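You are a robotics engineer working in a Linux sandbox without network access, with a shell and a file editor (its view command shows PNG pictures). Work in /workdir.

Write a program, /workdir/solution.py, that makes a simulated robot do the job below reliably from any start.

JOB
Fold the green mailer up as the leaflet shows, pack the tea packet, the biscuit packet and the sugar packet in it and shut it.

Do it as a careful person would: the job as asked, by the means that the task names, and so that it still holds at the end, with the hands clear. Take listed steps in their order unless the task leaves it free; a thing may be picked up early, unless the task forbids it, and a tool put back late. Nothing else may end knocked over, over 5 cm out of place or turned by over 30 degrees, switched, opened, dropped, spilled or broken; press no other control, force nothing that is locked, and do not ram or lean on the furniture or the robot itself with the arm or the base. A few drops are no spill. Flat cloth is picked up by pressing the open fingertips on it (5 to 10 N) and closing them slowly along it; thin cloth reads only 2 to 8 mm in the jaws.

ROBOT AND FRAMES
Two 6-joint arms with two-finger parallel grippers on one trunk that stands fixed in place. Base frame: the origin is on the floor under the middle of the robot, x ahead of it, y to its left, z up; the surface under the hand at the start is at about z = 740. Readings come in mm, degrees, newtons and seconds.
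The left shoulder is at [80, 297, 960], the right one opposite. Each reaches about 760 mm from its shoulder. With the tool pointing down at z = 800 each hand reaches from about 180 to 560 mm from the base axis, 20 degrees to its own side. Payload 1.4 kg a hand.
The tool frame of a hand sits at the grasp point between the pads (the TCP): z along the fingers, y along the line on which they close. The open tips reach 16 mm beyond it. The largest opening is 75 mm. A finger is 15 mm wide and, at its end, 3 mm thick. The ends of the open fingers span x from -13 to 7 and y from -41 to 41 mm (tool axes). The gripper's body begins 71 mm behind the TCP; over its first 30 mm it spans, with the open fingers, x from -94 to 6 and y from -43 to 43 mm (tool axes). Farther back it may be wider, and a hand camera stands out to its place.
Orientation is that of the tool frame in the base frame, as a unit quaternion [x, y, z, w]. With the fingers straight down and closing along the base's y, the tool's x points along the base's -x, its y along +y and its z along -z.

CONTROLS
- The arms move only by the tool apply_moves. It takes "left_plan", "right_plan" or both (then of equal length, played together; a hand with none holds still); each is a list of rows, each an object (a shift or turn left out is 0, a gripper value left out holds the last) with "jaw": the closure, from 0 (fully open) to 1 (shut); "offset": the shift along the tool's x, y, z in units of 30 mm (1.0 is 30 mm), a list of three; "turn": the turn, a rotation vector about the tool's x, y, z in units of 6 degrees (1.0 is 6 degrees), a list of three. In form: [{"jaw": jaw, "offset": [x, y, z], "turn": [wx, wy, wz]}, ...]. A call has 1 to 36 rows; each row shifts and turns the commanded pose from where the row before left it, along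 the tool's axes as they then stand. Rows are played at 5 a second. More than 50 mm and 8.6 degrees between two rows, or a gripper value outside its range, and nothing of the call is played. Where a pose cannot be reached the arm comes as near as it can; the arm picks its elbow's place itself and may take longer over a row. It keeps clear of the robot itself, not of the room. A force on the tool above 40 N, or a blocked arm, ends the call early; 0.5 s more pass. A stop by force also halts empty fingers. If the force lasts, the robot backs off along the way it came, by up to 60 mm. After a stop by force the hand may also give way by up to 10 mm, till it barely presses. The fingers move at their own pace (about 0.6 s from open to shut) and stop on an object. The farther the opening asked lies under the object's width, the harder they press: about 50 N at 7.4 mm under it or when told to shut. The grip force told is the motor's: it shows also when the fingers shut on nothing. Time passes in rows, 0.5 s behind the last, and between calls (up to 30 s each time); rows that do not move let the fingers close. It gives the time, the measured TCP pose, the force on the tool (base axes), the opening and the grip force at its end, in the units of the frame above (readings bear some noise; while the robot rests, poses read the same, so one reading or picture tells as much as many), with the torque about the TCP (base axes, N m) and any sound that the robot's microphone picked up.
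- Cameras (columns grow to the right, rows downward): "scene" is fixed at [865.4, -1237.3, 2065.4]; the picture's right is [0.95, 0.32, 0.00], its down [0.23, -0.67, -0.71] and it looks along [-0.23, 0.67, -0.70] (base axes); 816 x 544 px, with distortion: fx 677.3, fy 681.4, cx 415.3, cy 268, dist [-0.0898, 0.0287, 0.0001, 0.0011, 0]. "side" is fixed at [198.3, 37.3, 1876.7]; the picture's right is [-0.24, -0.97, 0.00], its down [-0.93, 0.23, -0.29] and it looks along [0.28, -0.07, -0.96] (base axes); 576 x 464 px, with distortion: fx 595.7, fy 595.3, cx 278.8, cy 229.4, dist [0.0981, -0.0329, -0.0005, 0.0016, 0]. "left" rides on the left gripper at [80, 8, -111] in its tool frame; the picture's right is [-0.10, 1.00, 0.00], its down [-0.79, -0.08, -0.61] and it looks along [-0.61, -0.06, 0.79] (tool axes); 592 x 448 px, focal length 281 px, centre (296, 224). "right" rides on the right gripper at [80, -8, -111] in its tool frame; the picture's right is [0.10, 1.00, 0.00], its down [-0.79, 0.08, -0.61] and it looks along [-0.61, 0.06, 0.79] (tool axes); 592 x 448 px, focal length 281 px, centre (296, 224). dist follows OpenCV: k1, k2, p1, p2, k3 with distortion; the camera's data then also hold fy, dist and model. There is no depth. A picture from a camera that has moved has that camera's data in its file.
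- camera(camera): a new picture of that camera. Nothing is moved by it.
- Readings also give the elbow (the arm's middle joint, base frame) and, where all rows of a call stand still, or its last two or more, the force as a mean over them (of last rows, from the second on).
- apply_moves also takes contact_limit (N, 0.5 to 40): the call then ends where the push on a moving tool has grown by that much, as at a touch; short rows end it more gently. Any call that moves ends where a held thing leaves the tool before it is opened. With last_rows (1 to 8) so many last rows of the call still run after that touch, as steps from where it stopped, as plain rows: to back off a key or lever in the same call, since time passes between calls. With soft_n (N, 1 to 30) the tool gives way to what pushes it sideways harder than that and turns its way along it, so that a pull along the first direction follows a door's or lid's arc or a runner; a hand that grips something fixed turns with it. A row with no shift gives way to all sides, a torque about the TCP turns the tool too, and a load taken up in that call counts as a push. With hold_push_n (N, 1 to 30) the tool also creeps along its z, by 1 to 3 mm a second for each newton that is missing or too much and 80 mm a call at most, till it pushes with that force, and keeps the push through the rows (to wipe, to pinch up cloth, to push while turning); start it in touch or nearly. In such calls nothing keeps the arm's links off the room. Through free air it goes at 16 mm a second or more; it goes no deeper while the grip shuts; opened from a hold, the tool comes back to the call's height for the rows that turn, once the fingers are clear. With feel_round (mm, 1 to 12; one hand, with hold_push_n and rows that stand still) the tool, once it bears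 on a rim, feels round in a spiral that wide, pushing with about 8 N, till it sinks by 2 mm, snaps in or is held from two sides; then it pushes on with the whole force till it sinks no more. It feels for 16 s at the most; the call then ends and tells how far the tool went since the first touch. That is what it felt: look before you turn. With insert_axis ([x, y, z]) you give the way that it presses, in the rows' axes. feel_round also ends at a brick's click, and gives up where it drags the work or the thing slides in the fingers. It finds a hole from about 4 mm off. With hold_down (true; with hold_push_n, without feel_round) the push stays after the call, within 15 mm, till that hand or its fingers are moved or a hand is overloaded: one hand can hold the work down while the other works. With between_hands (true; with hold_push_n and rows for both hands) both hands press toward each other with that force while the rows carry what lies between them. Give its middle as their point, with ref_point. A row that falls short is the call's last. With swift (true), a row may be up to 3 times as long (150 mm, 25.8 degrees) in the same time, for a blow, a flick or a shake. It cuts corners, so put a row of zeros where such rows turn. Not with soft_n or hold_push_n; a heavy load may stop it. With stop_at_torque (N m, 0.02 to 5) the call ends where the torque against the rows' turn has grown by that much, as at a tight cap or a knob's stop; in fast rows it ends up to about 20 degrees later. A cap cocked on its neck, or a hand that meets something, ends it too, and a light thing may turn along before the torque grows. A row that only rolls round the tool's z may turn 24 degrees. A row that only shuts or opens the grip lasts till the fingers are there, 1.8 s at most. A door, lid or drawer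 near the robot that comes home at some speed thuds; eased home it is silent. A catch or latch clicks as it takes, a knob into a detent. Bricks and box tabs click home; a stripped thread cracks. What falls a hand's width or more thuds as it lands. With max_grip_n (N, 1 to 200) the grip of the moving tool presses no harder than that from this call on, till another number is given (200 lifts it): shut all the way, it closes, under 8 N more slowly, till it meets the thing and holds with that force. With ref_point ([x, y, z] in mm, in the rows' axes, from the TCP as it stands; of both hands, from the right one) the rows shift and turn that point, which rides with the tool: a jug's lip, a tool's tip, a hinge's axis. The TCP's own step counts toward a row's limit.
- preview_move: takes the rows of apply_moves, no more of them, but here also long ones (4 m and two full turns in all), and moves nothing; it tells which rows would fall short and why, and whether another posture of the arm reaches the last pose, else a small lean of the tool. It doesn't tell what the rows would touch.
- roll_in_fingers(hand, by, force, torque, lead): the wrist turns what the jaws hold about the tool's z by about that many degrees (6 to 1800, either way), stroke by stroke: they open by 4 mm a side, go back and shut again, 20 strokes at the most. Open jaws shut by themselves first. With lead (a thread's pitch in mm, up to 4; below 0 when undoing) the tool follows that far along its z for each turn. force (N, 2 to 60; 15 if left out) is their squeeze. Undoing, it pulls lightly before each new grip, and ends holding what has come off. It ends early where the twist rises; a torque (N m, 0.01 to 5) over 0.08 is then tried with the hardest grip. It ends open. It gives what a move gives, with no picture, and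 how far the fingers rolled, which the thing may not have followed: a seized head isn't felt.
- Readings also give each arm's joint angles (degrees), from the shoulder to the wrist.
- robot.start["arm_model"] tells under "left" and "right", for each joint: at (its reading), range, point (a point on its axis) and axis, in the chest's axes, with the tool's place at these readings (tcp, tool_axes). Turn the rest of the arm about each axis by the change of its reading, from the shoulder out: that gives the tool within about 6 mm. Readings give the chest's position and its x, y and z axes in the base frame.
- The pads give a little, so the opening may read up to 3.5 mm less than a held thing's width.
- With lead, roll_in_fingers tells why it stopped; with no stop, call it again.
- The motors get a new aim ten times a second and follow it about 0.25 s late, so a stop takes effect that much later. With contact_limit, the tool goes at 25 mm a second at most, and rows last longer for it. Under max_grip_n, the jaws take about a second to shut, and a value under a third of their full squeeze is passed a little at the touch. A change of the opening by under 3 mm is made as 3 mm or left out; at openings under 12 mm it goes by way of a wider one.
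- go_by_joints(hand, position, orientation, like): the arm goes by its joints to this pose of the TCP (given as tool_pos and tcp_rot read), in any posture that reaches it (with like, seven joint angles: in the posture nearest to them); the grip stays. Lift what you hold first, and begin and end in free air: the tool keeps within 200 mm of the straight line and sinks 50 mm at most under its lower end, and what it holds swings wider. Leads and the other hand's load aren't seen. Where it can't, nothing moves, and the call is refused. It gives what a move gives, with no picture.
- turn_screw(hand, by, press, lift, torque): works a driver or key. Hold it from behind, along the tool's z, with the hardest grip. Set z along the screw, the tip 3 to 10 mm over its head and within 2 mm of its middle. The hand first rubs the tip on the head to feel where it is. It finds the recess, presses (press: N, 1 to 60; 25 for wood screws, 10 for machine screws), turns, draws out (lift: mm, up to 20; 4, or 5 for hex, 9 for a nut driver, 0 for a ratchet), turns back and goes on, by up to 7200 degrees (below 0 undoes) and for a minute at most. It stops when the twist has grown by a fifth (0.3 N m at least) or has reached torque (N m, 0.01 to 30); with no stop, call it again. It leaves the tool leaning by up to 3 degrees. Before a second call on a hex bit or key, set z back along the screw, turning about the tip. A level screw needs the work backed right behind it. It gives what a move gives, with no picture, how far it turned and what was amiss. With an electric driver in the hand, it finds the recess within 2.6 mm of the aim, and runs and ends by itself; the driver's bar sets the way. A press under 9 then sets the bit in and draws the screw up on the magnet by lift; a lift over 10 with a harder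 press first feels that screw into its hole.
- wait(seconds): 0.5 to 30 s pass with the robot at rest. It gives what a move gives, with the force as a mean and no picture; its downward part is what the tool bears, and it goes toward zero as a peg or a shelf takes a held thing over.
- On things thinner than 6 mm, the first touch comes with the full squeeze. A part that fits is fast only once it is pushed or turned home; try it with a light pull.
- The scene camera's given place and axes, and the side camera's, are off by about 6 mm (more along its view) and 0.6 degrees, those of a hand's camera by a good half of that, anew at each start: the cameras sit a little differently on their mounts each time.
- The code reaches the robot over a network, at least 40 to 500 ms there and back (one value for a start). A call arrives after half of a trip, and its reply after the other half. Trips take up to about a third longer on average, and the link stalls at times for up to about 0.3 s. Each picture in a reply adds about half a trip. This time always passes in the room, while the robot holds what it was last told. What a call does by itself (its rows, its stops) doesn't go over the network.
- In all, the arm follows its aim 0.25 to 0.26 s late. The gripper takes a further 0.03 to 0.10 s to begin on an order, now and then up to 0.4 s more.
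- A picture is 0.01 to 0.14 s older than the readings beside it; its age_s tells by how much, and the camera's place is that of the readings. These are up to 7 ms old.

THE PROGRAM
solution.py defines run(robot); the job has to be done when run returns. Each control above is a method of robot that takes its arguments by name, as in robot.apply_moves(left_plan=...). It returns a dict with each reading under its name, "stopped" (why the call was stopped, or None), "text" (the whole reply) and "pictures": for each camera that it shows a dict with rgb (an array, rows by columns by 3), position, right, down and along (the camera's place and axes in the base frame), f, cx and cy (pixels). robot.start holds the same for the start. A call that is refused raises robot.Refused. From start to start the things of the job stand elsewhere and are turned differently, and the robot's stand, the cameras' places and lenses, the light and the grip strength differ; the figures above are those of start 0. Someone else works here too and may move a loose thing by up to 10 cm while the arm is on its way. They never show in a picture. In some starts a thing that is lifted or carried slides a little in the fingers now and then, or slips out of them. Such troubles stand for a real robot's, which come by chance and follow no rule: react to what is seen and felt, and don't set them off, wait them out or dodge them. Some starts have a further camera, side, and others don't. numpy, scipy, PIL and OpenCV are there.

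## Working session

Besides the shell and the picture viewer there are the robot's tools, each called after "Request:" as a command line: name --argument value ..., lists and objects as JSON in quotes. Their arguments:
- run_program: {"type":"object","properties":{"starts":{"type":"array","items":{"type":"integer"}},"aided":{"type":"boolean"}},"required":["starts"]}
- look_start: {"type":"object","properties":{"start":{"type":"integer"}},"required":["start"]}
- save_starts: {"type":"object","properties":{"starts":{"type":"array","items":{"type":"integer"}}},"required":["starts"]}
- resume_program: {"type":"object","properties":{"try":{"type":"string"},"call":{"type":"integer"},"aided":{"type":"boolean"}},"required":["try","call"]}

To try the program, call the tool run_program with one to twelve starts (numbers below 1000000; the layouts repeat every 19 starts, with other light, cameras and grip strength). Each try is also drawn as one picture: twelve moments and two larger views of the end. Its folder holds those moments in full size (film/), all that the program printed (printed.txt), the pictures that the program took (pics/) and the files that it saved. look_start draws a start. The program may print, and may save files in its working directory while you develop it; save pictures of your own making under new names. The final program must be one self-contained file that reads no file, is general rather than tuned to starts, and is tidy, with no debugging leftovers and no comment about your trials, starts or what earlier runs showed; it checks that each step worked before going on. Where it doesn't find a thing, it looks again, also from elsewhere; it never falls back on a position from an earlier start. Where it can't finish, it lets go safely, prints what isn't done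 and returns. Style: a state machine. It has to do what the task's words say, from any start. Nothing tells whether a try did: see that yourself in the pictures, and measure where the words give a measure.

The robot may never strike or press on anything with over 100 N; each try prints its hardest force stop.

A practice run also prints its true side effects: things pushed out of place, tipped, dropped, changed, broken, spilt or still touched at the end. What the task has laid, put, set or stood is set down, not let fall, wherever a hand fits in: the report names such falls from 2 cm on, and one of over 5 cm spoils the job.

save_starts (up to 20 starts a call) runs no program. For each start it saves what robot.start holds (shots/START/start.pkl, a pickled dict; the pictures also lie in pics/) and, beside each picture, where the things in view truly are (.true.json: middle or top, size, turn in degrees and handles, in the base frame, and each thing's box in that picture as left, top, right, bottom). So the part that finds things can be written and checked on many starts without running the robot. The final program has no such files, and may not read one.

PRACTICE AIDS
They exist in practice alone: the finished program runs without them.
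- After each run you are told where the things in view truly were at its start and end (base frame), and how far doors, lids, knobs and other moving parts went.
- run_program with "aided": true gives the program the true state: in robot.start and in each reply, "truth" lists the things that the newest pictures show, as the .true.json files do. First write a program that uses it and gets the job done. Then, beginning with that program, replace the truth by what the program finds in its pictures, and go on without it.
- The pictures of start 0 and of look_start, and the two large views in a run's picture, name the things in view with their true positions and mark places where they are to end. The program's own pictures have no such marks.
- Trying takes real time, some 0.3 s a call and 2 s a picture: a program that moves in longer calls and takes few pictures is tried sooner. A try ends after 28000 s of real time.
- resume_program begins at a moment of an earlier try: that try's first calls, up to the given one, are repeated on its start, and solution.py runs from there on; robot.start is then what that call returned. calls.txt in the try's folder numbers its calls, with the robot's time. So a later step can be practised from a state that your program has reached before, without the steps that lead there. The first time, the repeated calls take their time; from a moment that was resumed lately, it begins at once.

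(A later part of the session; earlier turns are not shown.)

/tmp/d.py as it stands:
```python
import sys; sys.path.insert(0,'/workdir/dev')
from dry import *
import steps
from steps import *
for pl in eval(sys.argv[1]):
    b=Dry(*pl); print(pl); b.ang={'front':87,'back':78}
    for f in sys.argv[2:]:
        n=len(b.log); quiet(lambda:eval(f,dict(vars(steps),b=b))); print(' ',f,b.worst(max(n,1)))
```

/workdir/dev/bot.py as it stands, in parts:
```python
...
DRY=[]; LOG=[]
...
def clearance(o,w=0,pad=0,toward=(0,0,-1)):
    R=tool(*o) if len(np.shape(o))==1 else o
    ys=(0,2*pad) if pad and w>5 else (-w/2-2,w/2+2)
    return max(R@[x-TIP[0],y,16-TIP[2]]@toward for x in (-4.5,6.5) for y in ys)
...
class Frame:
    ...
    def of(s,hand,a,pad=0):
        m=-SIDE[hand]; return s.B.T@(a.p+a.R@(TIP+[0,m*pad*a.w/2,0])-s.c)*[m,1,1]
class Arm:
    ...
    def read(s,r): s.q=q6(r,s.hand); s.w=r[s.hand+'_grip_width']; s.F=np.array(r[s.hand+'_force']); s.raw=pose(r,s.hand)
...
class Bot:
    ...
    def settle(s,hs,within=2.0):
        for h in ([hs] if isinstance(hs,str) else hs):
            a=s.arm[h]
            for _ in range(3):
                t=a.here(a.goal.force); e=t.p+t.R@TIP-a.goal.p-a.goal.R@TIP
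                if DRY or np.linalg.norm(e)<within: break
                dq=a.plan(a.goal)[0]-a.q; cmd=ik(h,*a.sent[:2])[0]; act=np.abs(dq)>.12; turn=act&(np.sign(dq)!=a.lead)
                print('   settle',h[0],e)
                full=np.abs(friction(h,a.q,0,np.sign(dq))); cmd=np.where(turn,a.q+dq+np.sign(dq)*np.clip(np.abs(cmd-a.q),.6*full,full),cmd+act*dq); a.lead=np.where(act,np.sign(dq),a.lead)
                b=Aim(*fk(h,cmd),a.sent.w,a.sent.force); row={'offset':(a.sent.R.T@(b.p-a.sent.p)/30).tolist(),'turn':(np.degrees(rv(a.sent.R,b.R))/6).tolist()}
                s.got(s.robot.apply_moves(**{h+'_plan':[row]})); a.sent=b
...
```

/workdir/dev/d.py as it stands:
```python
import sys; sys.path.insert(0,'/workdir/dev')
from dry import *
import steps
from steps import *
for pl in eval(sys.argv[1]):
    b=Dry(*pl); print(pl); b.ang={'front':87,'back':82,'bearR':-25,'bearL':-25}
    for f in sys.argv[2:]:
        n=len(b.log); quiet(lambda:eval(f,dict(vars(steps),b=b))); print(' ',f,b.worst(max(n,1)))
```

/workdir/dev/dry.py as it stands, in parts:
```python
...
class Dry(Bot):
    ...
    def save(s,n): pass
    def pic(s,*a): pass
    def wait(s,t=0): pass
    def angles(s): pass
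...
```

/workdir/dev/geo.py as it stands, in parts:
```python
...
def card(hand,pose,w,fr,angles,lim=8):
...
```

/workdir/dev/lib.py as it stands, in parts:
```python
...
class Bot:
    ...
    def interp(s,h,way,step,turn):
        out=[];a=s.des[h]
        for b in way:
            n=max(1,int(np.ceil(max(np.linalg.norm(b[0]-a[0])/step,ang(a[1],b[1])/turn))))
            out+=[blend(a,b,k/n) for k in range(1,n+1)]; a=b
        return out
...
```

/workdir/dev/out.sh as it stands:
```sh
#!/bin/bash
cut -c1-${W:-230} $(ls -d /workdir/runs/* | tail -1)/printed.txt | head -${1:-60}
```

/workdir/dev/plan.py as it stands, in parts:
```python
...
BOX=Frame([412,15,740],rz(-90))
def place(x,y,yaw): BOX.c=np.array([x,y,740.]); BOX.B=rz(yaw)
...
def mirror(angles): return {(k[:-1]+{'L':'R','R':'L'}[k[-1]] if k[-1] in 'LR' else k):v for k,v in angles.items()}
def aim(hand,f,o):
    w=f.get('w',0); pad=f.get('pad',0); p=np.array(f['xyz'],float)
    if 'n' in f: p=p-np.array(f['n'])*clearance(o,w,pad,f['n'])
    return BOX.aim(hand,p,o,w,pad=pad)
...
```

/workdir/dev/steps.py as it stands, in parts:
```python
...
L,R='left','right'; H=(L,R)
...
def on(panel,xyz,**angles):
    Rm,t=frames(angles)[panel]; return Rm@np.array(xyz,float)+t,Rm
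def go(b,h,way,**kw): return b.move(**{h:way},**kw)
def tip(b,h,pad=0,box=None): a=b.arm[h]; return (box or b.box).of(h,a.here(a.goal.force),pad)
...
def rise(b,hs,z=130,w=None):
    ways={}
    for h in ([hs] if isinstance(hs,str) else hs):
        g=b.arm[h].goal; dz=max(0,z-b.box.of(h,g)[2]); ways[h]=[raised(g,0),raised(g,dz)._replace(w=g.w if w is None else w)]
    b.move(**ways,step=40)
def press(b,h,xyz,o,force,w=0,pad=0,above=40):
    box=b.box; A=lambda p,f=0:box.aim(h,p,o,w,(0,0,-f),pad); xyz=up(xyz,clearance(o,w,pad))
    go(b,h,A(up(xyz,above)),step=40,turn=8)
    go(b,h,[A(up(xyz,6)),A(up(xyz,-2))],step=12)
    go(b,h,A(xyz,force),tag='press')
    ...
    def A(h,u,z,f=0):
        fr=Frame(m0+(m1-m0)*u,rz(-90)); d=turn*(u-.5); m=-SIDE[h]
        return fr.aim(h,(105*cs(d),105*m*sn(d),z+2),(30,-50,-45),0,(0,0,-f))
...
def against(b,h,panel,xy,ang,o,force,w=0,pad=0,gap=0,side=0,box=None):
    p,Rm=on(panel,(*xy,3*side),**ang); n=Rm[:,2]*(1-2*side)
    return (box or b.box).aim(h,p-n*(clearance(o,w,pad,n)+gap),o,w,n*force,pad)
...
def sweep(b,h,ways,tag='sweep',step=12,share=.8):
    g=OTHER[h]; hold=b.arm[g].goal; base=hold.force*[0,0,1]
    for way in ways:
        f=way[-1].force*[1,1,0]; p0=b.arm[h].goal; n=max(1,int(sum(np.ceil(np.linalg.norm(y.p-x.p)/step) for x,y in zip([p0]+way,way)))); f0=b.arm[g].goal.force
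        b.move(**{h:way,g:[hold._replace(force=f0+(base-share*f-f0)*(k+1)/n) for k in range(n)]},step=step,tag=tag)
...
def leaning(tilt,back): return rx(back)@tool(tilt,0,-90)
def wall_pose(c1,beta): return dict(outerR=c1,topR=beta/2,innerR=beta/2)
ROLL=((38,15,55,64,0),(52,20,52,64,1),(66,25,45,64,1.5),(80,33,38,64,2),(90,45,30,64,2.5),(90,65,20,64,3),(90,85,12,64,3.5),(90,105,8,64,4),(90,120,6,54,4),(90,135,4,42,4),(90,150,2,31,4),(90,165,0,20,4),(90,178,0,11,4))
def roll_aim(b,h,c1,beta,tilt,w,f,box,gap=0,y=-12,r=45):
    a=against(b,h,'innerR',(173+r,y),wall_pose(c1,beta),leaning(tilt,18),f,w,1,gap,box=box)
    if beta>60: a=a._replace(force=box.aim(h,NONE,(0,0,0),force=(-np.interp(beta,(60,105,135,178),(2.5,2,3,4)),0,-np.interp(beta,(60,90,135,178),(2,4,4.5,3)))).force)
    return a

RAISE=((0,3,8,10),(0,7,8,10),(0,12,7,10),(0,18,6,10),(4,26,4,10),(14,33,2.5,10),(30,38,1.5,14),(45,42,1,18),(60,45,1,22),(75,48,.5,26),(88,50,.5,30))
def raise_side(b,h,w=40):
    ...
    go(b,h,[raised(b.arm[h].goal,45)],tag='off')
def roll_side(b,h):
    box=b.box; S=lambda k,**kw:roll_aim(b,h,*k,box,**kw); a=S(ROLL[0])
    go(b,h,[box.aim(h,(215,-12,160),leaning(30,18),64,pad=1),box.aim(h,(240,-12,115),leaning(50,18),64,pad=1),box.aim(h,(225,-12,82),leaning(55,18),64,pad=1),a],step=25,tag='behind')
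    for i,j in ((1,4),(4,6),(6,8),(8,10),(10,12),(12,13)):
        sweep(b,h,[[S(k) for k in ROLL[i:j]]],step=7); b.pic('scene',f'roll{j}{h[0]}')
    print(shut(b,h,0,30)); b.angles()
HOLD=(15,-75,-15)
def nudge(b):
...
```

```bash
cd /workdir; python3 - <<'E'
s=open('dev/steps.py').read()
s=s[:s.index("HOLD=(15,-75,-15)")]
s+='''def gather(b,h,force=12,o=(60,0,0)):
    box=b.box; A=lambda z,f=0,w=75:box.aim(h,(72,0,z),o,w,(0,0,-f))
    go(b,h,[box.aim(h,(130,-15,140),(45,-15,0),75),A(95)],step=35,turn=8); go(b,h,A(76),step=12); b.settle(h)
    go(b,h,[A(64),A(65,force)],step=8,tag='on ears'); go(b,h,A(65,force,52),hold=3,tag='gather',opts={'max_grip_n':15}); b.pic('scene','gather')
'''
s=s.replace("ROLL=((38,15,55,64,0),(52,20,52,64,1)","ROLL=((38,15,55,64,0),(52,20,52,64,1)")
s=s.replace("    if beta>60: a=a._replace(","    if f and beta<=60: a=a._replace(force=a.force-[0,0,f*.4])\n    if beta>60: a=a._replace(")
s=s.replace("wall_pose(c1,beta),leaning(tilt,18),f,w,1,gap","wall_pose(c1,beta),leaning(tilt,np.interp(beta,(45,85,135,165),(18,25,25,18))),f,w,1,gap")
s=s.replace("(90,85,12,64,3.5),(90,105,8,64,4),(90,120,6,54,4),(90,135,4,42,4)","(90,85,16,64,3.5),(90,105,14,64,4),(90,120,11,54,4),(90,135,7,42,4)")
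open('dev/steps.py','w').write(s)
E
cat > solution.py <<'E'
import sys; sys.path.insert(0,'/workdir/dev')
from steps import *
def run(robot):
    b=Bot(robot,('046','earsl'))
    go(b,L,b.box.aim(L,(257,0,70),(10,0,-90),40),step=40,turn=8)
    press(b,R,(20,0,3),(20,0,0),20,above=110)
    raise_side(b,L); rise(b,R,140); b.save('upl')
    gather(b,R); b.save('g')
    roll_side(b,L); b.save('r1')
E
python3 dev/d.py "[(399,8,-90)]" "(go(b,L,b.box.aim(L,(257,0,70),(10,0,-90),40),step=40,turn=8),press(b,R,(20,0,3),(20,0,0),20,above=110))" "raise_side(b,L)" "(rise(b,R,140),gather(b,R))" "roll_side(b,L)"
cat > /tmp/s.py <<'E'
import sys; sys.path.insert(0,'/workdir/dev')
from plan import *
import geo
from steps import leaning,ROLL,roll_aim,wall_pose,L,R,on
place(399,8,-90)
class B: box=BOX
for k in ROLL:
    ang=dict(front=92,back=92,lid=-9,fearL=88,fearR=85,bearL=88,bearR=78,**mirror(wall_pose(*k[:2])))
    a=roll_aim(B,L,*k,BOX); print(k,geo.card(L,a[:2],a.w,(BOX.c,BOX.B),ang,15))
E
python3 /tmp/s.py | sed 's/np.float64//g'
```

```text
(399, 8, -90)
  (go(b,L,b.box.aim(L,(257,0,70),(10,0,-90),40),step=40,turn=8),press(b,R,(20,0,3),(20,0,0),20,above=110)) joint 17@1go:9  board 99@1go:9  leaf 99@1go:9  hands 99@1go:9  dp 85@3press  
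  raise_side(b,L) joint 36@13off  board 99@4go:9  leaf 99@4go:9  hands 2@11sweep  dp 85@12ease  
  (rise(b,R,140),gather(b,R)) joint 29@17on ears  board 99@14rise:16  leaf 99@14rise:16  hands 72@14rise:16  dp 60@17on ears  
  roll_side(b,L) joint 28@19behind  board 72@22sweep  leaf 99@19behind  hands 99@19behind  dp 54@20sweep  
(38, 15, 55, 64, 0) {'innerL': ((0.0), 'f-0')}
(52, 20, 52, 64, 1) {'innerL': ((-0.0), 'f-0')}
(66, 25, 45, 64, 1.5) {'innerL': ((0.0), 'f-0')}
(80, 33, 38, 64, 2) {'innerL': ((0.0), 'f-0')}
(90, 45, 30, 64, 2.5) {'innerL': ((-0.0), 'f-0'), 'wingL': ((6.5), 'f+2')}
(90, 65, 20, 64, 3) {'innerL': ((0.0), 'f-0'), 'wingL': ((11.1), 'f+2')}
(90, 85, 16, 64, 3.5) {'outerL': ((11.0), 'f+0'), 'topL': ((11.5), 'f+0'), 'innerL': ((0.0), 'f-0'), 'wingL': ((11.7), 'f+2')}
(90, 105, 14, 64, 4) {'outerL': ((10.5), 'f+0'), 'topL': ((14.2), 'f+0'), 'innerL': ((0.0), 'f-0'), 'fearL': ((12.0), 'f+0'), 'bearL': ((13.0), 'f+0'), 'wingL': ((11.1), 'f+2')}
(90, 120, 11, 54, 4) {'outerL': ((4.5), 'f+0'), 'topL': ((9.0), 'f+0'), 'innerL': ((-0.0), 'f-0'), 'fearL': ((6.0), 'f+0'), 'bearL': ((8.2), 'f+0'), 'wingL': ((13.3), 'f+2')}
(90, 135, 7, 42, 4) {'outerL': ((-0.5), 'f+0'), 'topL': ((3.5), 'f+0'), 'innerL': ((-0.0), 'f-0'), 'fearL': ((1.0), 'f+0'), 'bearL': ((5.3), 'f+0')}
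(90, 150, 2, 31, 4) {'lid': ((12.8), 'f-2'), 'tuck': ((13.6), 'j5'), 'outerL': ((-1.5), 'f+0'), 'topL': ((0.3), 'f+1'), 'innerL': ((-0.0), 'f-0'), 'fearL': ((-0.4), 'f+0'), 'bearL': ((3.8), 'f+0'), 'wingL': ((11.9), 'f+2')}
(90, 165, 0, 20, 4) {'lid': ((5.8), 'f-2'), 'tuck': ((0.0), 'j5'), 'outerL': ((-1.4), 'f+0'), 'topL': ((-0.4), 'f+1'), 'innerL': ((-0.0), 'f-0'), 'fearL': ((-0.3), 'f+0'), 'bearL': ((0.8), 'f+0'), 'wingL': ((5.8), 'f+2')}
(90, 178, 0, 11, 4) {'lid': ((5.5), 'f-2'), 'tuck': ((-0.7), 'j5'), 'outerL': ((-0.2), 'f+1'), 'topL': ((1.3), 'f+1'), 'innerL': ((0.0), 'f-0'), 'fearL': ((1.3), 'f+0'), 'bearL': ((1.3), 'f+0'), 'wingL': ((5.5), 'f+2')}
```

```bash
cd /workdir; sed -i 's/press(b,R,(20,0,3),(20,0,0),20,above=110)/press(b,R,(20,0,3),(32,-8,0),20,above=110)/' solution.py;  python3 dev/d.py "[(399,8,-90)]" "(go(b,L,b.box.aim(L,(257,0,70),(10,0,-90),40),step=40,turn=8),press(b,R,(20,0,3),(32,-8,0),20,above=110))" "raise_side(b,L)"
```

```text
(399, 8, -90)
  (go(b,L,b.box.aim(L,(257,0,70),(10,0,-90),40),step=40,turn=8),press(b,R,(20,0,3),(32,-8,0),20,above=110)) joint 17@1go:9  board 99@1go:9  leaf 99@1go:9  hands 99@1go:9  dp 97@3press  
  raise_side(b,L) joint 36@13off  board 99@4go:9  leaf 99@4go:9  hands 10@11sweep  dp 97@12ease  
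```

Request:
resume_program --try "046_start12" --call 182 --aided true

```text
start 12: the program ran to its end; ended at 487 s after 39 calls; force stops 0; side effects: tp box left front ear is still touched; tp box right front ear is still touched; picture: runs/047_start12/film.png
truly, at the start (base frame, mm): green mailer middle [408.0, 50.0, 741.0], turned -90.0 degrees; tea packet middle [303.0, 476.0, 748.0], turned 45.0 degrees; green mailer inside top [412.0, 50.0, 743.0], turned -90.0 degrees; biscuit packet middle [433.0, 354.0, 748.0], turned -27.0 degrees; sugar packet middle [297.0, -202.0, 748.0], turned -116.0 degrees; green mailer right front ear middle [314.0, -67.0, 741.0], turned to -0.0 degrees (shut 90.0, open 0.0); green mailer front wall middle [313.0, 49.0, 741.0], turned to -0.0 degrees (shut 90.0, open 0.0); green mailer right outer wall middle [408.0, -80.0, 741.0], turned to -0.0 degrees (shut 90.0, open 0.0); green mailer left inner wall middle [407.0, 259.0, 741.0], turned to 0.0 degrees (shut 90.0, open 0.0); green mailer right wall top middle [408.0, -120.0, 741.0], turned to 0.0 degrees (shut 90.0, open 0.0); green mailer left wall top middle [407.0, 220.0, 741.0], turned to 0.0 degrees (shut 90.0, open 0.0); green mailer left front ear middle [313.0, 166.0, 741.0], turned to -0.0 degrees (shut 90.0, open 0.0); green mailer right inner wall middle [408.0, -159.0, 741.0], turned to 0.0 degrees (shut 90.0, open 0.0); green mailer left outer wall middle [407.0, 180.0, 741.0], turned to -0.0 degrees (shut 90.0, open 0.0); green mailer right back ear middle [502.0, -66.0, 741.0], turned to 0.0 degrees (shut 90.0, open 0.0); green mailer back wall middle [503.0, 50.0, 741.0], turned to -0.0 degrees (shut 90.0, open 0.0)
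truly, at the end (base frame, mm): green mailer middle [398.0, 0.0, 741.0], turned -88.0 degrees; tea packet middle [303.0, 476.0, 748.0], turned 45.0 degrees; green mailer inside top [402.0, 0.0, 743.0], turned -88.0 degrees; biscuit packet middle [468.0, 452.0, 748.0], turned 0.0 degrees; sugar packet middle [403.0, -396.0, 748.0], turned 180.0 degrees; green mailer left front ear middle [364.0, 88.0, 776.0], turned to 92.1 degrees (shut 90.0, open 0.0); green mailer right front ear middle [369.0, -94.0, 776.0], turned to 84.0 degrees (shut 90.0, open 0.0); green mailer left back ear middle [432.0, 97.0, 779.0], turned to 75.4 degrees (shut 90.0, open 0.0); green mailer right back ear middle [438.0, -96.0, 779.0], turned to 74.4 degrees (shut 90.0, open 0.0); green mailer left outer wall middle [394.0, 130.0, 742.0], turned to 0.5 degrees (shut 90.0, open 0.0); green mailer right outer wall middle [402.0, -130.0, 742.0], turned to 0.2 degrees (shut 90.0, open 0.0); green mailer left wall top middle [393.0, 170.0, 742.0], turned to -0.1 degrees (shut 90.0, open 0.0); green mailer front wall middle [340.0, -2.0, 778.0], turned to 92.0 degrees (shut 90.0, open 0.0); green mailer back wall middle [461.0, 2.0, 778.0], turned to 84.6 degrees (shut 90.0, open 0.0); green mailer right lid wing middle [482.0, -107.0, 869.0], turned to 0.1 degrees (shut 90.0, open 0.0); green mailer right wall top middle [403.0, -170.0, 742.0], turned to 0.6 degrees (shut 90.0, open 0.0)
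truly, parts that move: green mailer right front ear turns from 90 (shut) to 0 (open) degrees: -0 at the start, -41.6 to 146.3 on the way, 84 at the end; green mailer front wall turns from 90 (shut) to 0 (open) degrees: -0 at the start, -0 to 150.4 on the way, 92 at the end; green mailer right outer wall turns from 90 (shut) to 0 (open) degrees: -0 at the start, -0 to 0.3 on the way, 0.2 at the end; green mailer left inner wall turns from 90 (shut) to 0 (open) degrees: 0 at the start, -1 to 4.9 on the way, -0.3 at the end; green mailer right wall top turns from 90 (shut) to 0 (open) degrees: 0 at the start, 0 to 0.9 on the way, 0.6 at the end; green mailer left wall top turns from 90 (shut) to 0 (open) degrees: 0 at the start, -0.9 to 5.2 on the way, -0.1 at the end; green mailer left front ear turns from 90 (shut) to 0 (open) degrees: -0 at the start, -41.6 to 146.4 on the way, 92.1 at the end; green mailer right inner wall turns from 90 (shut) to 0 (open) degrees: 0 at the start, 0 to 0 on the way, -0 at the end
-90.0 0 
192 sweep l at[221.   0.  26.] e[ 1.3  0.  -2.6] F[ 5.4 -0.6 -1. ] w40 192 sweep r at[17.6 -0.7  2.7] e[-2.4 -0.7 -4.3] F[ 4.9 -1.8 18.1] w0 | [399.0, 8.0, 741.0] -90.0 0 innerL=5 topL=5 outerL=3
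193 sweep l at[159.6  -1.8 112. ] e[-6.7 -1.4 -0.9] F[-0.1  3.3  0. ] w40 193 sweep r at[19.7  1.3  2.5] e[-0.3  1.3 -4.5] F[ 0.7 -0.4 19.6] w0 | [399.0, 8.0, 741.0] -90.0 0 
194 sweep l at[ 30.9  -5.9 126.4] e[ 0.9 -3.3 -7. ] F[ 1.1 -0.1  1.9] w40 194 sweep r at[20.5  0.8  2.1] e[ 0.5  0.8 -4.9] F[-0.2 -0.3 19.4] w0 | [399.0, 8.0, 741.0] -90.0 0 
| [399.0, 8.0, 741.0] -90.0 0 
197 ease l at[134.2  -1.3 131.8] e[-2.2 -0.3 -1.6] F[-0.6 -2.8 -1.6] w40 197 ease r at[21.7  0.4  1.1] e[ 1.7  0.4 -5.9] F[-0.8 -0.3 20.7] w0 | [399.0, 8.0, 741.0] -90.0 0 
198 off l at[134.7   0.  181.5] e[-1.7  1.1  3.1] F[-0.9 -0.7 -1.6] w40 | [399.0, 8.0, 741.0] -90.0 0 
SAVED upl call 199
   settle r [-1.9 -1.3 -2.9]
   settle r [-2.5 -0.3 -2.2]
204 on ears r at[71.3  3.8 64.9] e[-0.7  3.8 -0.1] F[ 1.3  3.3 13.5] w75 | [399.0, 8.0, 741.0] -90.0 0 front=86
205 gather r at[72.5  0.2 62. ] e[ 0.5  1.2 -3. ] F[ 0.3  1.8 12. ] w52 | [400.0, 8.0, 742.0] -90.0 0 fearR=82 front=92 bearR=74 back=86
SAVED g call 206
207 behind l at[203.5  -0.3  58.7] e[-1.1  2.6 -0.7] F[ 0.9  1.8 -0.5] w64 | [399.0, 8.0, 742.0] -90.0 0 
208 sweep l at[112.5  -6.5 100.9] e[-4.2 -1.6 -3.4] F[ 1.3  0.6 -0.4] w64 208 sweep r at[71.1 -0.1 61.8] e[-0.9 -0.1 -3.2] F[ 1.3  2.2 10.9] w52 | [399.0, 8.0, 741.0] -90.0 0 fearR=83
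210 sweep l at[ 73.9 -12.6  88. ] e[-7.1 -5.6 -5.3] F[-0.   0.3 -3.1] w64 210 sweep r at[70.9  0.  62.1] e[-1.1  0.  -2.9] F[ 2.2  2.9 10.1] w52 | [399.0, 8.0, 742.0] -90.0 0 
212 sweep l at[ 74.1 -17.6  54.6] e[ -0.4  -9.9 -10. ] F[0.5 0.4 2.1] w64 212 sweep r at[70.6 -0.  62.5] e[-1.4 -0.  -2.5] F[ 0.   1.5 10.4] w52 | [399.0, 8.0, 742.0] -90.0 0 
214 sweep l at[ 70.4 -20.   36.1] e[ -3.3 -10.1  -9.7] F[ 3.5 -1.8  1.2] w42 214 sweep r at[70.7 -0.2 62.2] e[-1.3 -0.2 -2.8] F[0.9 2.3 9.8] w52 | [399.0, 8.0, 741.0] -90.0 0 fearR=84 fearL=88
216 sweep l at[ 73.2 -19.2  27.3] e[-9.8 -8.2 -5.3] F[ 0.9 -2.   1.2] w20 216 sweep r at[70.1 -0.2 62.5] e[-1.9 -0.2 -2.5] F[ 2.2  1.7 10.3] w52 | [399.0, 8.0, 741.0] -90.0 0 fearL=106
218 sweep l at[ 77.2 -14.   25.3] e[-14.1  -5.6  -4.6] F[-1.9  1.4 -1. ] w11 218 sweep r at[67.5 -2.6 61.2] e[-2.5 -2.3 -3.8] F[ 1.9  1.3 10.2] w52 | [398.0, 6.0, 741.0] -89.0 0 fearR=85 fearL=105
2.4
| [398.0, 0.0, 741.0] -88.0 0 fearR=84 fearL=92 back=85
SAVED r1 call 221
```

```bash
cd /workdir; W=260 dev/out.sh 14
```

```text
186 press r at[21.5  0.9  1.8] e[ 1.5  0.9 -5.3] F[-1.   0.2 19.3] w0 | [399.0, 8.0, 741.0] -90.0 0 
191 edge l at[222.4   0.6   5.1] e[-2.9  0.6  0.4] F[ 7.2 -2.4  4.9] w41 191 edge r at[16.9 -0.4  3. ] e[-3.1 -0.4 -4.1] F[ 8.6 -1.1 19. ] w0 | [399.0, 8.0, 741.0] -90.0 0 
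192 sweep l at[221.   0.  26.] e[ 1.3  0.  -2.6] F[ 5.4 -0.6 -1. ] w40 192 sweep r at[17.6 -0.7  2.7] e[-2.4 -0.7 -4.3] F[ 4.9 -1.8 18.1] w0 | [399.0, 8.0, 741.0] -90.0 0 innerL=5 topL=5 outerL=3
193 sweep l at[159.6  -1.8 112. ] e[-6.7 -1.4 -0.9] F[-0.1  3.3  0. ] w40 193 sweep r at[19.7  1.3  2.5] e[-0.3  1.3 -4.5] F[ 0.7 -0.4 19.6] w0 | [399.0, 8.0, 741.0] -90.0 0 
194 sweep l at[ 30.9  -5.9 126.4] e[ 0.9 -3.3 -7. ] F[ 1.1 -0.1  1.9] w40 194 sweep r at[20.5  0.8  2.1] e[ 0.5  0.8 -4.9] F[-0.2 -0.3 19.4] w0 | [399.0, 8.0, 741.0] -90.0 0 
| [399.0, 8.0, 741.0] -90.0 0 
197 ease l at[134.2  -1.3 131.8] e[-2.2 -0.3 -1.6] F[-0.6 -2.8 -1.6] w40 197 ease r at[21.7  0.4  1.1] e[ 1.7  0.4 -5.9] F[-0.8 -0.3 20.7] w0 | [399.0, 8.0, 741.0] -90.0 0 
198 off l at[134.7   0.  181.5] e[-1.7  1.1  3.1] F[-0.9 -0.7 -1.6] w40 | [399.0, 8.0, 741.0] -90.0 0 
SAVED upl call 199
   settle r [-1.9 -1.3 -2.9]
   settle r [-2.5 -0.3 -2.2]
204 on ears r at[71.3  3.8 64.9] e[-0.7  3.8 -0.1] F[ 1.3  3.3 13.5] w75 | [399.0, 8.0, 741.0] -90.0 0 front=86
205 gather r at[72.5  0.2 62. ] e[ 0.5  1.2 -3. ] F[ 0.3  1.8 12. ] w52 | [400.0, 8.0, 742.0] -90.0 0 fearR=82 front=92 bearR=74 back=86
SAVED g call 206
```

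```bash
cd /workdir; python3 - <<'E'
s=open('dev/steps.py').read()
i=s.index("RAISE=((0,3,8,10)"); j=s.index("def roll_side")
s=s[:i]+'''RAISE=((0,20,55,64,.5),(8,26,55,64,1),(22,30,55,64,1),(38,33,52,64,1.2),(52,36,48,64,1.5),(66,40,42,64,2),(80,45,36,64,2),(90,50,30,64,2.5))
def pry_side(b,h,w=40):
    box=b.box; o=(10,0,-90); A=lambda p,f=NONE:box.aim(h,p,o,w,f,-1); x,y=245,0; z=clearance(o,w,-1)
    go(b,h,A((x+12,y,40)),step=40,turn=8)
    go(b,h,[A((x+12,y,z+6)),A((x+12,y,z-3))],step=12)
    go(b,h,A((x+12,y,z),(0,0,-3))); b.mem['floor']=tip(b,h,-1,box)[2]-z; z+=b.mem['floor']
    go(b,h,[A((x,y,z),(-2,0,-3))],step=5)
    sweep(b,h,[[A((x,y,z),(-9,0,-3))]],tag='edge'); d=tip(b,h,-1,box)-[x,y,0]; d[1]=0
    def S(beta,n):
        p,Rm=on('innerR',(245,y,0),**wall_pose(0,beta)); return box.aim(h,p+d,o,w,-n*Rm[:,0]+1.5*Rm[:,2],-1)
    sweep(b,h,[[S(t,9) for t in (3,7,12,18)],[S(t,9) for t in (24,30,36)]],step=8,tag='pry')
    a=S(30,0)._replace(force=NONE); sweep(b,h,[[a,a._replace(p=a.p+box.aim(h,NONE,o,force=(28,0,5)).force)]],step=15,tag='free')
def raise_side(b,h):
    box=b.box; o=leaning(55,10); z=clearance(o,64,1)+b.mem['floor']+3; A=lambda x,dz=0:box.aim(h,(x,-5,z+dz),o,64,pad=1)
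    go(b,h,[A(275,25),A(265)],step=25,turn=8); b.settle(h); go(b,h,A(220),step=10,tag='under')
    S=lambda k:roll_aim(b,h,*k,box,down=0,y=-5)
    sweep(b,h,[[S(k) for k in RAISE[i:j]] for i,j in ((0,3),(3,6),(6,8))],step=9)
    b.pic('scene','up'+h); b.wait(4); b.angles()
    sweep(b,h,[[S(k) for k in ((70,38,38,64,0),(50,26,48,64,0),(38,15,55,64,0))]],step=15,tag='ease')
'''+s[j:]
s=s.replace("box,gap=0,y=-12,r=45):","box,gap=0,y=-12,r=45,down=.4):").replace("a.force-[0,0,f*.4]","a.force-[0,0,f*down]")
s=s.replace("""    go(b,h,[box.aim(h,(215,-12,160),leaning(30,18),64,pad=1),box.aim(h,(240,-12,115),leaning(50,18),64,pad=1),box.aim(h,(225,-12,82),leaning(55,18),64,pad=1),a],step=25,tag='behind')
""","""    go(b,h,a,step=25,tag='behind')
""")
s=s[:s.index("def gather")]+'''def gather(b,h,force=10):
    box=b.box; A=lambda y,z,roll,f=NONE:box.aim(h,(72,y,z),(60,-5,roll),70,f)
    go(b,h,[box.aim(h,(130,-15,140),(45,-15,0),70),A(0,95,8)],step=35,turn=8); go(b,h,A(-3,80,8),step=12); b.settle(h)
    for s in (1,-1):
        go(b,h,[A(-3*s,80,8*s),A(-3*s,68,8*s),A(-3*s,69,8*s,(0,0,-force))],step=8,tag='on ear'); go(b,h,A(4*s,68,8*s,(0,1.5*s,-force)),step=3,hold=2,tag='draw')
        if s>0: go(b,h,[A(4,69,8),A(4,82,8)],tag='off')
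    b.pic('scene','gather')
'''
open('dev/steps.py','w').write(s)
E
python3 - <<'E'
import sys; sys.path.insert(0,'/workdir/dev')
from steps import *
box=Frame([399,8,740],rz(-90))
for h in H:
    a=box.aim(h,(72,0,69),(60,-5,8),70); print(box.of(h,a,1),box.of(h,a,-1))
E
cat > solution.py <<'E'
import sys; sys.path.insert(0,'/workdir/dev')
from steps import *
def run(robot):
    b=Bot(robot,('046','earsl'))
    go(b,L,b.box.aim(L,(257,0,70),(10,0,-90),40),step=40,turn=8)
    press(b,R,(20,0,3),(32,-8,0),18,above=110)
    pry_side(b,L); raise_side(b,L); rise(b,R,140); b.save('upl')
    gather(b,R); b.save('g')
    roll_side(b,L); b.save('r1')
E
python3 dev/d.py "[(399,8,-90)]" "(go(b,L,b.box.aim(L,(257,0,70),(10,0,-90),40),step=40,turn=8),press(b,R,(20,0,3),(32,-8,0),18,above=110))" "pry_side(b,L)" "raise_side(b,L)" "(rise(b,R,140),gather(b,R))" "roll_side(b,L)"
```

```text
[ 71.4 -34.7  64.8] [72.6 34.7 73.2]
[ 71.4 -34.7  64.8] [72.6 34.7 73.2]
(399, 8, -90)
  (go(b,L,b.box.aim(L,(257,0,70),(10,0,-90),40),step=40,turn=8),press(b,R,(20,0,3),(32,-8,0),18,above=110)) joint 17@1go:9  board 99@1go:9  leaf 99@1go:9  hands 99@1go:9  dp 89@3press  
  pry_side(b,L) joint 41@4go:9  board 99@4go:9  leaf 99@4go:9  hands 99@4go:9  dp 89@11free  
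  raise_side(b,L) joint 27@14sweep  board 97@17ease  leaf 99@12go:9  hands 34@16sweep  dp 89@17ease  
  (rise(b,R,140),gather(b,R)) joint 32@24on ear  board 99@18rise:16  leaf 99@18rise:16  hands 99@18rise:16  dp 55@21on ear  
  roll_side(b,L) joint 28@26behind  board 72@29sweep  leaf 99@26behind  hands 99@26behind  dp 28@27sweep  
```

Request:
resume_program --try "046_start12" --call 182 --aided true

```text
start 12: the program crashed; ended at 440 s after 15 calls; force stops 1, the hardest at 43 N; side effects: tp box is still touched; picture: runs/048_start12/film.png
truly, at the start (base frame, mm): green mailer middle [408.0, 50.0, 741.0], turned -90.0 degrees; tea packet middle [303.0, 476.0, 748.0], turned 45.0 degrees; green mailer inside top [412.0, 50.0, 743.0], turned -90.0 degrees; biscuit packet middle [433.0, 354.0, 748.0], turned -27.0 degrees; sugar packet middle [297.0, -202.0, 748.0], turned -116.0 degrees; green mailer right front ear middle [314.0, -67.0, 741.0], turned to -0.0 degrees (shut 90.0, open 0.0); green mailer front wall middle [313.0, 49.0, 741.0], turned to -0.0 degrees (shut 90.0, open 0.0); green mailer right outer wall middle [408.0, -80.0, 741.0], turned to -0.0 degrees (shut 90.0, open 0.0); green mailer left inner wall middle [407.0, 259.0, 741.0], turned to 0.0 degrees (shut 90.0, open 0.0); green mailer right wall top middle [408.0, -120.0, 741.0], turned to 0.0 degrees (shut 90.0, open 0.0); green mailer left wall top middle [407.0, 220.0, 741.0], turned to 0.0 degrees (shut 90.0, open 0.0); green mailer left front ear middle [313.0, 166.0, 741.0], turned to -0.0 degrees (shut 90.0, open 0.0); green mailer right inner wall middle [408.0, -159.0, 741.0], turned to 0.0 degrees (shut 90.0, open 0.0); green mailer left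 outer wall middle [407.0, 180.0, 741.0], turned to -0.0 degrees (shut 90.0, open 0.0); green mailer right back ear middle [502.0, -66.0, 741.0], turned to 0.0 degrees (shut 90.0, open 0.0); green mailer back wall middle [503.0, 50.0, 741.0], turned to -0.0 degrees (shut 90.0, open 0.0)
truly, at the end (base frame, mm): green mailer middle [399.0, 8.0, 741.0], turned -90.0 degrees; tea packet middle [303.0, 476.0, 748.0], turned 45.0 degrees; green mailer inside top [403.0, 8.0, 743.0], turned -90.0 degrees; biscuit packet middle [468.0, 452.0, 748.0], turned 0.0 degrees; sugar packet middle [403.0, -396.0, 748.0], turned 180.0 degrees; green mailer front wall middle [336.0, 8.0, 778.0], turned to 84.5 degrees (shut 90.0, open 0.0); green mailer back wall middle [463.0, 8.0, 778.0], turned to 82.2 degrees (shut 90.0, open 0.0); green mailer right front ear middle [363.0, -84.0, 779.0], turned to 85.4 degrees (shut 90.0, open 0.0); green mailer right back ear middle [437.0, -88.0, 780.0], turned to 76.1 degrees (shut 90.0, open 0.0); green mailer left inner wall middle [399.0, 217.0, 743.0], turned to 1.3 degrees (shut 90.0, open 0.0); green mailer right outer wall middle [399.0, -122.0, 742.0], turned to 0.0 degrees (shut 90.0, open 0.0); green mailer left front ear middle [363.0, 100.0, 779.0], turned to 85.5 degrees (shut 90.0, open 0.0); green mailer left back ear middle [437.0, 105.0, 780.0], turned to 75.7 degrees (shut 90.0, open 0.0); green mailer left wall top middle [399.0, 178.0, 742.0], turned to 0.7 degrees (shut 90.0, open 0.0); green mailer right wall top middle [399.0, -162.0, 742.0], turned to 0.8 degrees (shut 90.0, open 0.0); green mailer lid middle [485.0, 8.0, 869.0], turned to -9.8 degrees (shut 90.0, open 0.0)
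truly, parts that move: green mailer right front ear turns from 90 (shut) to 0 (open) degrees: -0 at the start, -0 to 85.5 on the way, 85.4 at the end; green mailer front wall turns from 90 (shut) to 0 (open) degrees: -0 at the start, -0 to 84.5 on the way, 84.5 at the end; green mailer right outer wall turns from 90 (shut) to 0 (open) degrees: -0 at the start, -0 to -0 on the way, 0 at the end; green mailer left inner wall turns from 90 (shut) to 0 (open) degrees: 0 at the start, 0 to 15.6 on the way, 1.3 at the end; green mailer right wall top turns from 90 (shut) to 0 (open) degrees: 0 at the start, 0 to 0.8 on the way, 0.8 at the end; green mailer left wall top turns from 90 (shut) to 0 (open) degrees: 0 at the start, 0 to 15 on the way, 0.7 at the end; green mailer left front ear turns from 90 (shut) to 0 (open) degrees: -0 at the start, -0 to 85.6 on the way, 85.5 at the end; green mailer right inner wall turns from 90 (shut) to 0 (open) degrees: 0 at the start, 0 to 0 on the way, 0 at the end
186 press r at[20.7  0.9  2.2] e[ 0.7  0.9 -4.8] F[ 0.1  0.5 20.1] w0 | [399.0, 8.0, 741.0] -90.0 0 
191 edge l at[222.1  -0.2   5. ] e[-3.2 -0.2 -0.2] F[ 8.1 -1.9  4.9] w41 191 edge r at[17.3 -1.3  3.3] e[-2.7 -1.3 -3.8] F[ 9.9 -2.  18.2] w0 | [399.0, 8.0, 741.0] -90.0 0 
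192 pry l at[218.4  -0.4  28.2] e[-1.  -0.4 -0.3] F[ 9.3 -0.4  0. ] w41 192 pry r at[17.5 -1.7  3.1] e[-2.5 -1.7 -3.9] F[ 8.3 -1.3 16.6] w0 | [399.0, 8.0, 741.0] -90.0 0 innerL=9 topL=9
193 pry l at[212.8  -0.   43.3] e[ 3.5 -0.  -6.5] F[ 6.3 -0.2  0.4] w41 193 pry r at[17.6 -1.9  3.1] e[-2.4 -1.9 -3.9] F[ 7.7 -0.8 16.5] w0 | [399.0, 8.0, 741.0] -90.0 0 innerL=16 topL=15
194 free l at[246.   -1.6  45.9] e[ 4.6 -1.6 -2.2] F[-0.5  2.5 -1. ] w40 194 free r at[20.9  1.5  2.6] e[ 0.9  1.5 -4.4] F[-0.5 -0.7 17.6] w0 | [399.0, 8.0, 741.0] -90.0 0 innerL=1
   settle l [-1.   1.7 48.3]
   settle l [ 0.7  2.9 51. ]
Traceback (most recent call last):
  File "solution.py", line 7, in run
    pry_side(b,L); raise_side(b,L); rise(b,R,140); b.save('upl')
                   ~~~~~~~~~~^^^^^
  File "/workdir/dev/steps.py", line 194, in raise_side
    go(b,h,[A(275,25),A(265)],step=25,turn=8); b.settle(h); go(b,h,A(220),step=10,tag='under')
                                               ~~~~~~~~^^^
  File "/workdir/dev/bot.py", line 138, in settle
    s.got(s.robot.apply_moves(**{h+'_plan':[row]})); a.sent=b
          ~~~~~~~~~~~~~~~~~~~^^^^^^^^^^^^^^^^^^^^^
Refused: row 1 steps farther than a row can; nothing moved
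```

```bash
cd /workdir; W=260 dev/out.sh 16
```

```text
186 press r at[20.7  0.9  2.2] e[ 0.7  0.9 -4.8] F[ 0.1  0.5 20.1] w0 | [399.0, 8.0, 741.0] -90.0 0 
191 edge l at[222.1  -0.2   5. ] e[-3.2 -0.2 -0.2] F[ 8.1 -1.9  4.9] w41 191 edge r at[17.3 -1.3  3.3] e[-2.7 -1.3 -3.8] F[ 9.9 -2.  18.2] w0 | [399.0, 8.0, 741.0] -90.0 0 
192 pry l at[218.4  -0.4  28.2] e[-1.  -0.4 -0.3] F[ 9.3 -0.4  0. ] w41 192 pry r at[17.5 -1.7  3.1] e[-2.5 -1.7 -3.9] F[ 8.3 -1.3 16.6] w0 | [399.0, 8.0, 741.0] -90.0 0 innerL=9 topL=9
193 pry l at[212.8  -0.   43.3] e[ 3.5 -0.  -6.5] F[ 6.3 -0.2  0.4] w41 193 pry r at[17.6 -1.9  3.1] e[-2.4 -1.9 -3.9] F[ 7.7 -0.8 16.5] w0 | [399.0, 8.0, 741.0] -90.0 0 innerL=16 topL=15
194 free l at[246.   -1.6  45.9] e[ 4.6 -1.6 -2.2] F[-0.5  2.5 -1. ] w40 194 free r at[20.9  1.5  2.6] e[ 0.9  1.5 -4.4] F[-0.5 -0.7 17.6] w0 | [399.0, 8.0, 741.0] -90.0 0 innerL=1
   settle l [-1.   1.7 48.3]
   settle l [ 0.7  2.9 51. ]
Traceback (most recent call last):
  File "solution.py", line 7, in run
    pry_side(b,L); raise_side(b,L); rise(b,R,140); b.save('upl')
                   ~~~~~~~~~~^^^^^
  File "/workdir/dev/steps.py", line 194, in raise_side
```

```bash
cd /workdir; python3 - <<'E'
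s=open('dev/steps.py').read()
i=s.index("RAISE=((0,20,55"); j=s.index("def roll_side")
s=s[:i]+'''RAISE=((8,36,45,1.5),(22,38,45,1.2),(38,40,42,1.2),(52,42,40,1.5),(66,44,36,2),(80,47,33,2),(90,50,30,2.5))
def raise_side(b,h,w=44):
    box=b.box; o=(10,0,-90); A=lambda p,f=NONE:box.aim(h,p,o,w,f,-1); x,y=245,0; z=clearance(o,w,-1)
    go(b,h,A((x+12,y,40)),step=40,turn=8)
    go(b,h,[A((x+12,y,z+6)),A((x+12,y,z-3))],step=12)
    go(b,h,A((x+12,y,z),(0,0,-3))); z=tip(b,h,-1,box)[2]
    go(b,h,[A((x,y,z),(-2,0,-3))],step=5)
    sweep(b,h,[[A((x,y,z),(-9,0,-3))]],tag='edge'); d=tip(b,h,-1,box)-[x,y,0]; d[1]=0
    def E(beta,n,tilt=10,under=0):
        p,Rm=on('innerR',(245-under,y,-under/5),**wall_pose(0,beta)); return box.aim(h,p+d,(tilt,0,-90),w,-n*Rm[:,0]+1.5*Rm[:,2],-1)
    sweep(b,h,[[E(t,9) for t in (3,7,12,18,24,30)],[E(33,7,22,3),E(35,5,34,12),E(36,2,45,24)]],step=8,tag='pry')
    S=lambda c1,beta,tilt,f:against(b,h,'innerR',(221,y),wall_pose(c1,beta),leaning(tilt,np.interp(c1,(8,60),(0,15))),f,w,-1,box=box)
    sweep(b,h,[[S(*k) for k in RAISE[i:j]] for i,j in ((0,2),(2,5),(5,7))],step=9)
    b.pic('scene','up'+h); b.wait(4); b.angles()
    sweep(b,h,[[S(*k) for k in ((70,38,36,0),(50,26,42,0),(38,15,48,0))]],step=15,tag='ease')
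    a=b.arm[h].goal; go(b,h,[a._replace(p=a.p-45*a.R[:,2]),box.aim(h,(250,-12,100),leaning(55,18),64,pad=1)],tag='off')
'''+s[j:]
s=s.replace("    go(b,h,a,step=25,tag='behind')\n","    go(b,h,[box.aim(h,(228,-12,80),leaning(55,18),64,pad=1),a],step=25,tag='behind')\n")
open('dev/steps.py','w').write(s)
s=open('dev/bot.py').read()
s=s.replace("if DRY or np.linalg.norm(e)<within: break","if DRY or not within<np.linalg.norm(e)<20: break")
open('dev/bot.py','w').write(s)
E
sed -i 's/pry_side(b,L); //' solution.py
python3 dev/d.py "[(399,8,-90)]" "(go(b,L,b.box.aim(L,(257,0,70),(10,0,-90),40),step=40,turn=8),press(b,R,(20,0,3),(32,-8,0),18,above=110))"  "raise_side(b,L)" "(rise(b,R,140),gather(b,R))" "roll_side(b,L)"
```

```text
(399, 8, -90)
  (go(b,L,b.box.aim(L,(257,0,70),(10,0,-90),40),step=40,turn=8),press(b,R,(20,0,3),(32,-8,0),18,above=110)) joint 17@1go:9  board 99@1go:9  leaf 99@1go:9  hands 99@1go:9  dp 89@3press  
  raise_side(b,L) joint 29@15off  board 99@4go:9  leaf 99@4go:9  hands 4@13sweep  dp 89@14ease  
  (rise(b,R,140),gather(b,R)) joint 32@22on ear  board 99@16rise:16  leaf 99@16rise:16  hands 99@16rise:16  dp 55@19on ear  
  roll_side(b,L) joint 28@24behind  board 72@27sweep  leaf 99@24behind  hands 99@24behind  dp 28@25sweep  
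```

```bash
cd /workdir; sed -i 's/def raise_side(b,h,w=44)/def raise_side(b,h,w=36)/' dev/steps.py
```

```text
(no output)
```

Request:
resume_program --try "046_start12" --call 182 --aided true

```text
start 12: the program ran to its end; ended at 492 s after 42 calls; force stops 0; side effects: tp box left front ear is still touched; tp box front is still touched; tp box right back ear is still touched; picture: runs/049_start12/film.png
truly, at the start (base frame, mm): green mailer middle [408.0, 50.0, 741.0], turned -90.0 degrees; tea packet middle [303.0, 476.0, 748.0], turned 45.0 degrees; green mailer inside top [412.0, 50.0, 743.0], turned -90.0 degrees; biscuit packet middle [433.0, 354.0, 748.0], turned -27.0 degrees; sugar packet middle [297.0, -202.0, 748.0], turned -116.0 degrees; green mailer right front ear middle [314.0, -67.0, 741.0], turned to -0.0 degrees (shut 90.0, open 0.0); green mailer front wall middle [313.0, 49.0, 741.0], turned to -0.0 degrees (shut 90.0, open 0.0); green mailer right outer wall middle [408.0, -80.0, 741.0], turned to -0.0 degrees (shut 90.0, open 0.0); green mailer left inner wall middle [407.0, 259.0, 741.0], turned to 0.0 degrees (shut 90.0, open 0.0); green mailer right wall top middle [408.0, -120.0, 741.0], turned to 0.0 degrees (shut 90.0, open 0.0); green mailer left wall top middle [407.0, 220.0, 741.0], turned to 0.0 degrees (shut 90.0, open 0.0); green mailer left front ear middle [313.0, 166.0, 741.0], turned to -0.0 degrees (shut 90.0, open 0.0); green mailer right inner wall middle [408.0, -159.0, 741.0], turned to 0.0 degrees (shut 90.0, open 0.0); green mailer left outer wall middle [407.0, 180.0, 741.0], turned to -0.0 degrees (shut 90.0, open 0.0); green mailer right back ear middle [502.0, -66.0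, 741.0], turned to 0.0 degrees (shut 90.0, open 0.0); green mailer back wall middle [503.0, 50.0, 741.0], turned to -0.0 degrees (shut 90.0, open 0.0)
truly, at the end (base frame, mm): green mailer middle [400.0, -2.0, 742.0], turned -87.0 degrees; tea packet middle [303.0, 476.0, 748.0], turned 45.0 degrees; green mailer inside top [404.0, -1.0, 744.0], turned -87.0 degrees; biscuit packet middle [468.0, 452.0, 748.0], turned 0.0 degrees; sugar packet middle [403.0, -396.0, 748.0], turned 180.0 degrees; green mailer left front ear middle [363.0, 85.0, 777.0], turned to 93.6 degrees (shut 90.0, open 0.0); green mailer right front ear middle [373.0, -96.0, 778.0], turned to 82.5 degrees (shut 90.0, open 0.0); green mailer left back ear middle [427.0, 97.0, 776.0], turned to 75.6 degrees (shut 90.0, open 0.0); green mailer left outer wall middle [393.0, 128.0, 742.0], turned to 0.7 degrees (shut 90.0, open 0.0); green mailer right back ear middle [438.0, -97.0, 777.0], turned to 73.3 degrees (shut 90.0, open 0.0); green mailer right outer wall middle [408.0, -131.0, 743.0], turned to -0.2 degrees (shut 90.0, open 0.0); green mailer left wall top middle [391.0, 168.0, 742.0], turned to 0.1 degrees (shut 90.0, open 0.0); green mailer front wall middle [342.0, -5.0, 778.0], turned to 90.2 degrees (shut 90.0, open 0.0); green mailer right lid wing middle [470.0, -106.0, 873.0], turned to 0.1 degrees (shut 90.0, open 0.0); green mailer back wall middle [458.0, 2.0, 779.0], turned to 92.1 degrees (shut 90.0, open 0.0); green mailer right wall top middle [410.0, -171.0, 743.0], turned to 0.7 degrees (shut 90.0, open 0.0)
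truly, parts that move: green mailer right front ear turns from 90 (shut) to 0 (open) degrees: -0 at the start, -0 to 86.5 on the way, 82.5 at the end; green mailer front wall turns from 90 (shut) to 0 (open) degrees: -0 at the start, -0 to 92.3 on the way, 90.2 at the end; green mailer right outer wall turns from 90 (shut) to 0 (open) degrees: -0 at the start, -0.2 to -0 on the way, -0.2 at the end; green mailer left inner wall turns from 90 (shut) to 0 (open) degrees: 0 at the start, -0.4 to 12.8 on the way, -0.1 at the end; green mailer right wall top turns from 90 (shut) to 0 (open) degrees: 0 at the start, 0 to 0.8 on the way, 0.7 at the end; green mailer left wall top turns from 90 (shut) to 0 (open) degrees: 0 at the start, -0.4 to 12.8 on the way, 0.1 at the end; green mailer left front ear turns from 90 (shut) to 0 (open) degrees: -0 at the start, -0 to 106.2 on the way, 93.6 at the end; green mailer right inner wall turns from 90 (shut) to 0 (open) degrees: 0 at the start, 0 to 0 on the way, -0 at the end
p l at[ 90.   -5.5 129.5] e[-5.  -2.8 -1.6] F[ 0.4  2.6 -0.2] w36 195 sweep r at[20.   0.4  2.7] e[ 0.   0.4 -4.3] F[ 0.6 -1.1 17.2] w0 | [399.0, 8.0, 741.0] -90.0 0 
196 sweep l at[ 38.7  -5.5 117.4] e[-1.9 -3.2 -5.5] F[ 1.1 -2.5 -0.6] w36 196 sweep r at[20.1  1.1  2.9] e[ 0.1  1.1 -4.1] F[ 0.6 -0.4 17.6] w0 | [399.0, 8.0, 741.0] -90.0 0 
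| [399.0, 8.0, 741.0] -90.0 0 
199 ease l at[175.   -3.2  98.9] e[ 0.9 -1.1 -2.5] F[-1.1 -2.8  0.8] w36 199 ease r at[21.2  0.5  2.4] e[ 1.2  0.5 -4.6] F[ 0.2 -0.6 17.9] w0 | [399.0, 8.0, 741.0] -90.0 0 
200 off l at[267.6  -4.2  70.7] e[-0.7 -0.3 -4.4] F[-2.9 -2.4  1.5] w64 | [399.0, 8.0, 741.0] -90.0 0 
SAVED upl call 201
204 on ear r at[71.7 -0.6 71.1] e[-0.3  2.4  2.1] F[ 1.   2.4 11.5] w70 | [399.0, 8.0, 741.0] -90.0 0 fearR=86
205 draw r at[74.6  8.  68.2] e[2.6 4.  0.2] F[ 1.3 -1.8  9.3] w70 | [399.0, 8.0, 741.0] -90.0 0 fearR=83 front=92
206 off r at[74.   6.3 83.8] e[2.  2.3 1.8] F[-0.4 -0.6 -1.5] w70 | [399.0, 8.0, 741.0] -90.0 0 front=91
207 on ear r at[71.8  5.2 71.1] e[-0.2  2.2  2.1] F[ 0.8 -1.8 12.7] w70 | [399.0, 8.0, 742.0] -90.0 0 bearR=77
208 draw r at[70.7 -6.6 68. ] e[-1.3 -1.6 -0. ] F[0.1 1.4 7.6] w70 | [400.0, 8.0, 741.0] -90.0 0 bearR=75 back=92
SAVED g call 209
210 behind l at[203.8  -1.5  58.4] e[-0.8  2.4 -1. ] F[ 0.6  2.8 -1.4] w64 | [400.0, 8.0, 742.0] -90.0 0 
211 sweep l at[112.8 -10.   99.9] e[-3.9 -4.1 -4.4] F[ 0.5  0.7 -0.4] w64 211 sweep r at[70.5 -7.4 67.3] e[-1.5 -2.4 -0.7] F[ 1.4 -2.6  5.8] w70 | [400.0, 8.0, 742.0] -90.0 0 
213 sweep l at[ 74.9 -12.9  88.5] e[-6.1 -5.  -4.7] F[ 0.5 -0.2 -2. ] w64 213 sweep r at[70.6 -7.7 67.1] e[-1.4 -2.7 -0.9] F[ 0.8 -2.9  6.3] w70 | [400.0, 8.0, 741.0] -90.0 0 
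215 sweep l at[ 73.7 -18.3  55.8] e[-0.8 -9.6 -8.8] F[ 0.6 -0.7  0.3] w64 215 sweep r at[70.6 -7.2 67.2] e[-1.4 -2.2 -0.8] F[ 1.3 -3.5  6.7] w70 | [400.0, 8.0, 741.0] -90.0 0 
217 sweep l at[ 68.6 -21.8  37. ] e[ -5.1 -10.9  -8.7] F[ 2.7 -2.8  0.4] w42 217 sweep r at[70.1 -7.7 67.1] e[-1.9 -2.7 -0.9] F[ 1.6 -2.6  5.5] w70 | [400.0, 8.0, 741.0] -90.0 0 fearL=91
219 sweep l at[ 72.5 -19.6  27.1] e[-10.5  -7.6  -5.5] F[ 2.  -2.8  0.4] w20 219 sweep r at[69.7 -7.7 67.5] e[-2.3 -2.7 -0.5] F[ 2.7 -1.9  6. ] w70 | [400.0, 8.0, 741.0] -90.0 0 fearL=106
221 sweep l at[ 75.6 -15.2  25.7] e[-13.7  -4.7  -4.2] F[-2.2  2.4 -0.9] w11 221 sweep r at[69.7 -8.3 67.1] e[-2.2 -2.1 -0.9] F[ 1.9 -2.3  6.6] w70 | [400.0, 8.0, 741.0] -89.0 0 
2.4
| [400.0, -2.0, 742.0] -87.0 0 fearL=94 bearR=73
SAVED r1 call 224
```

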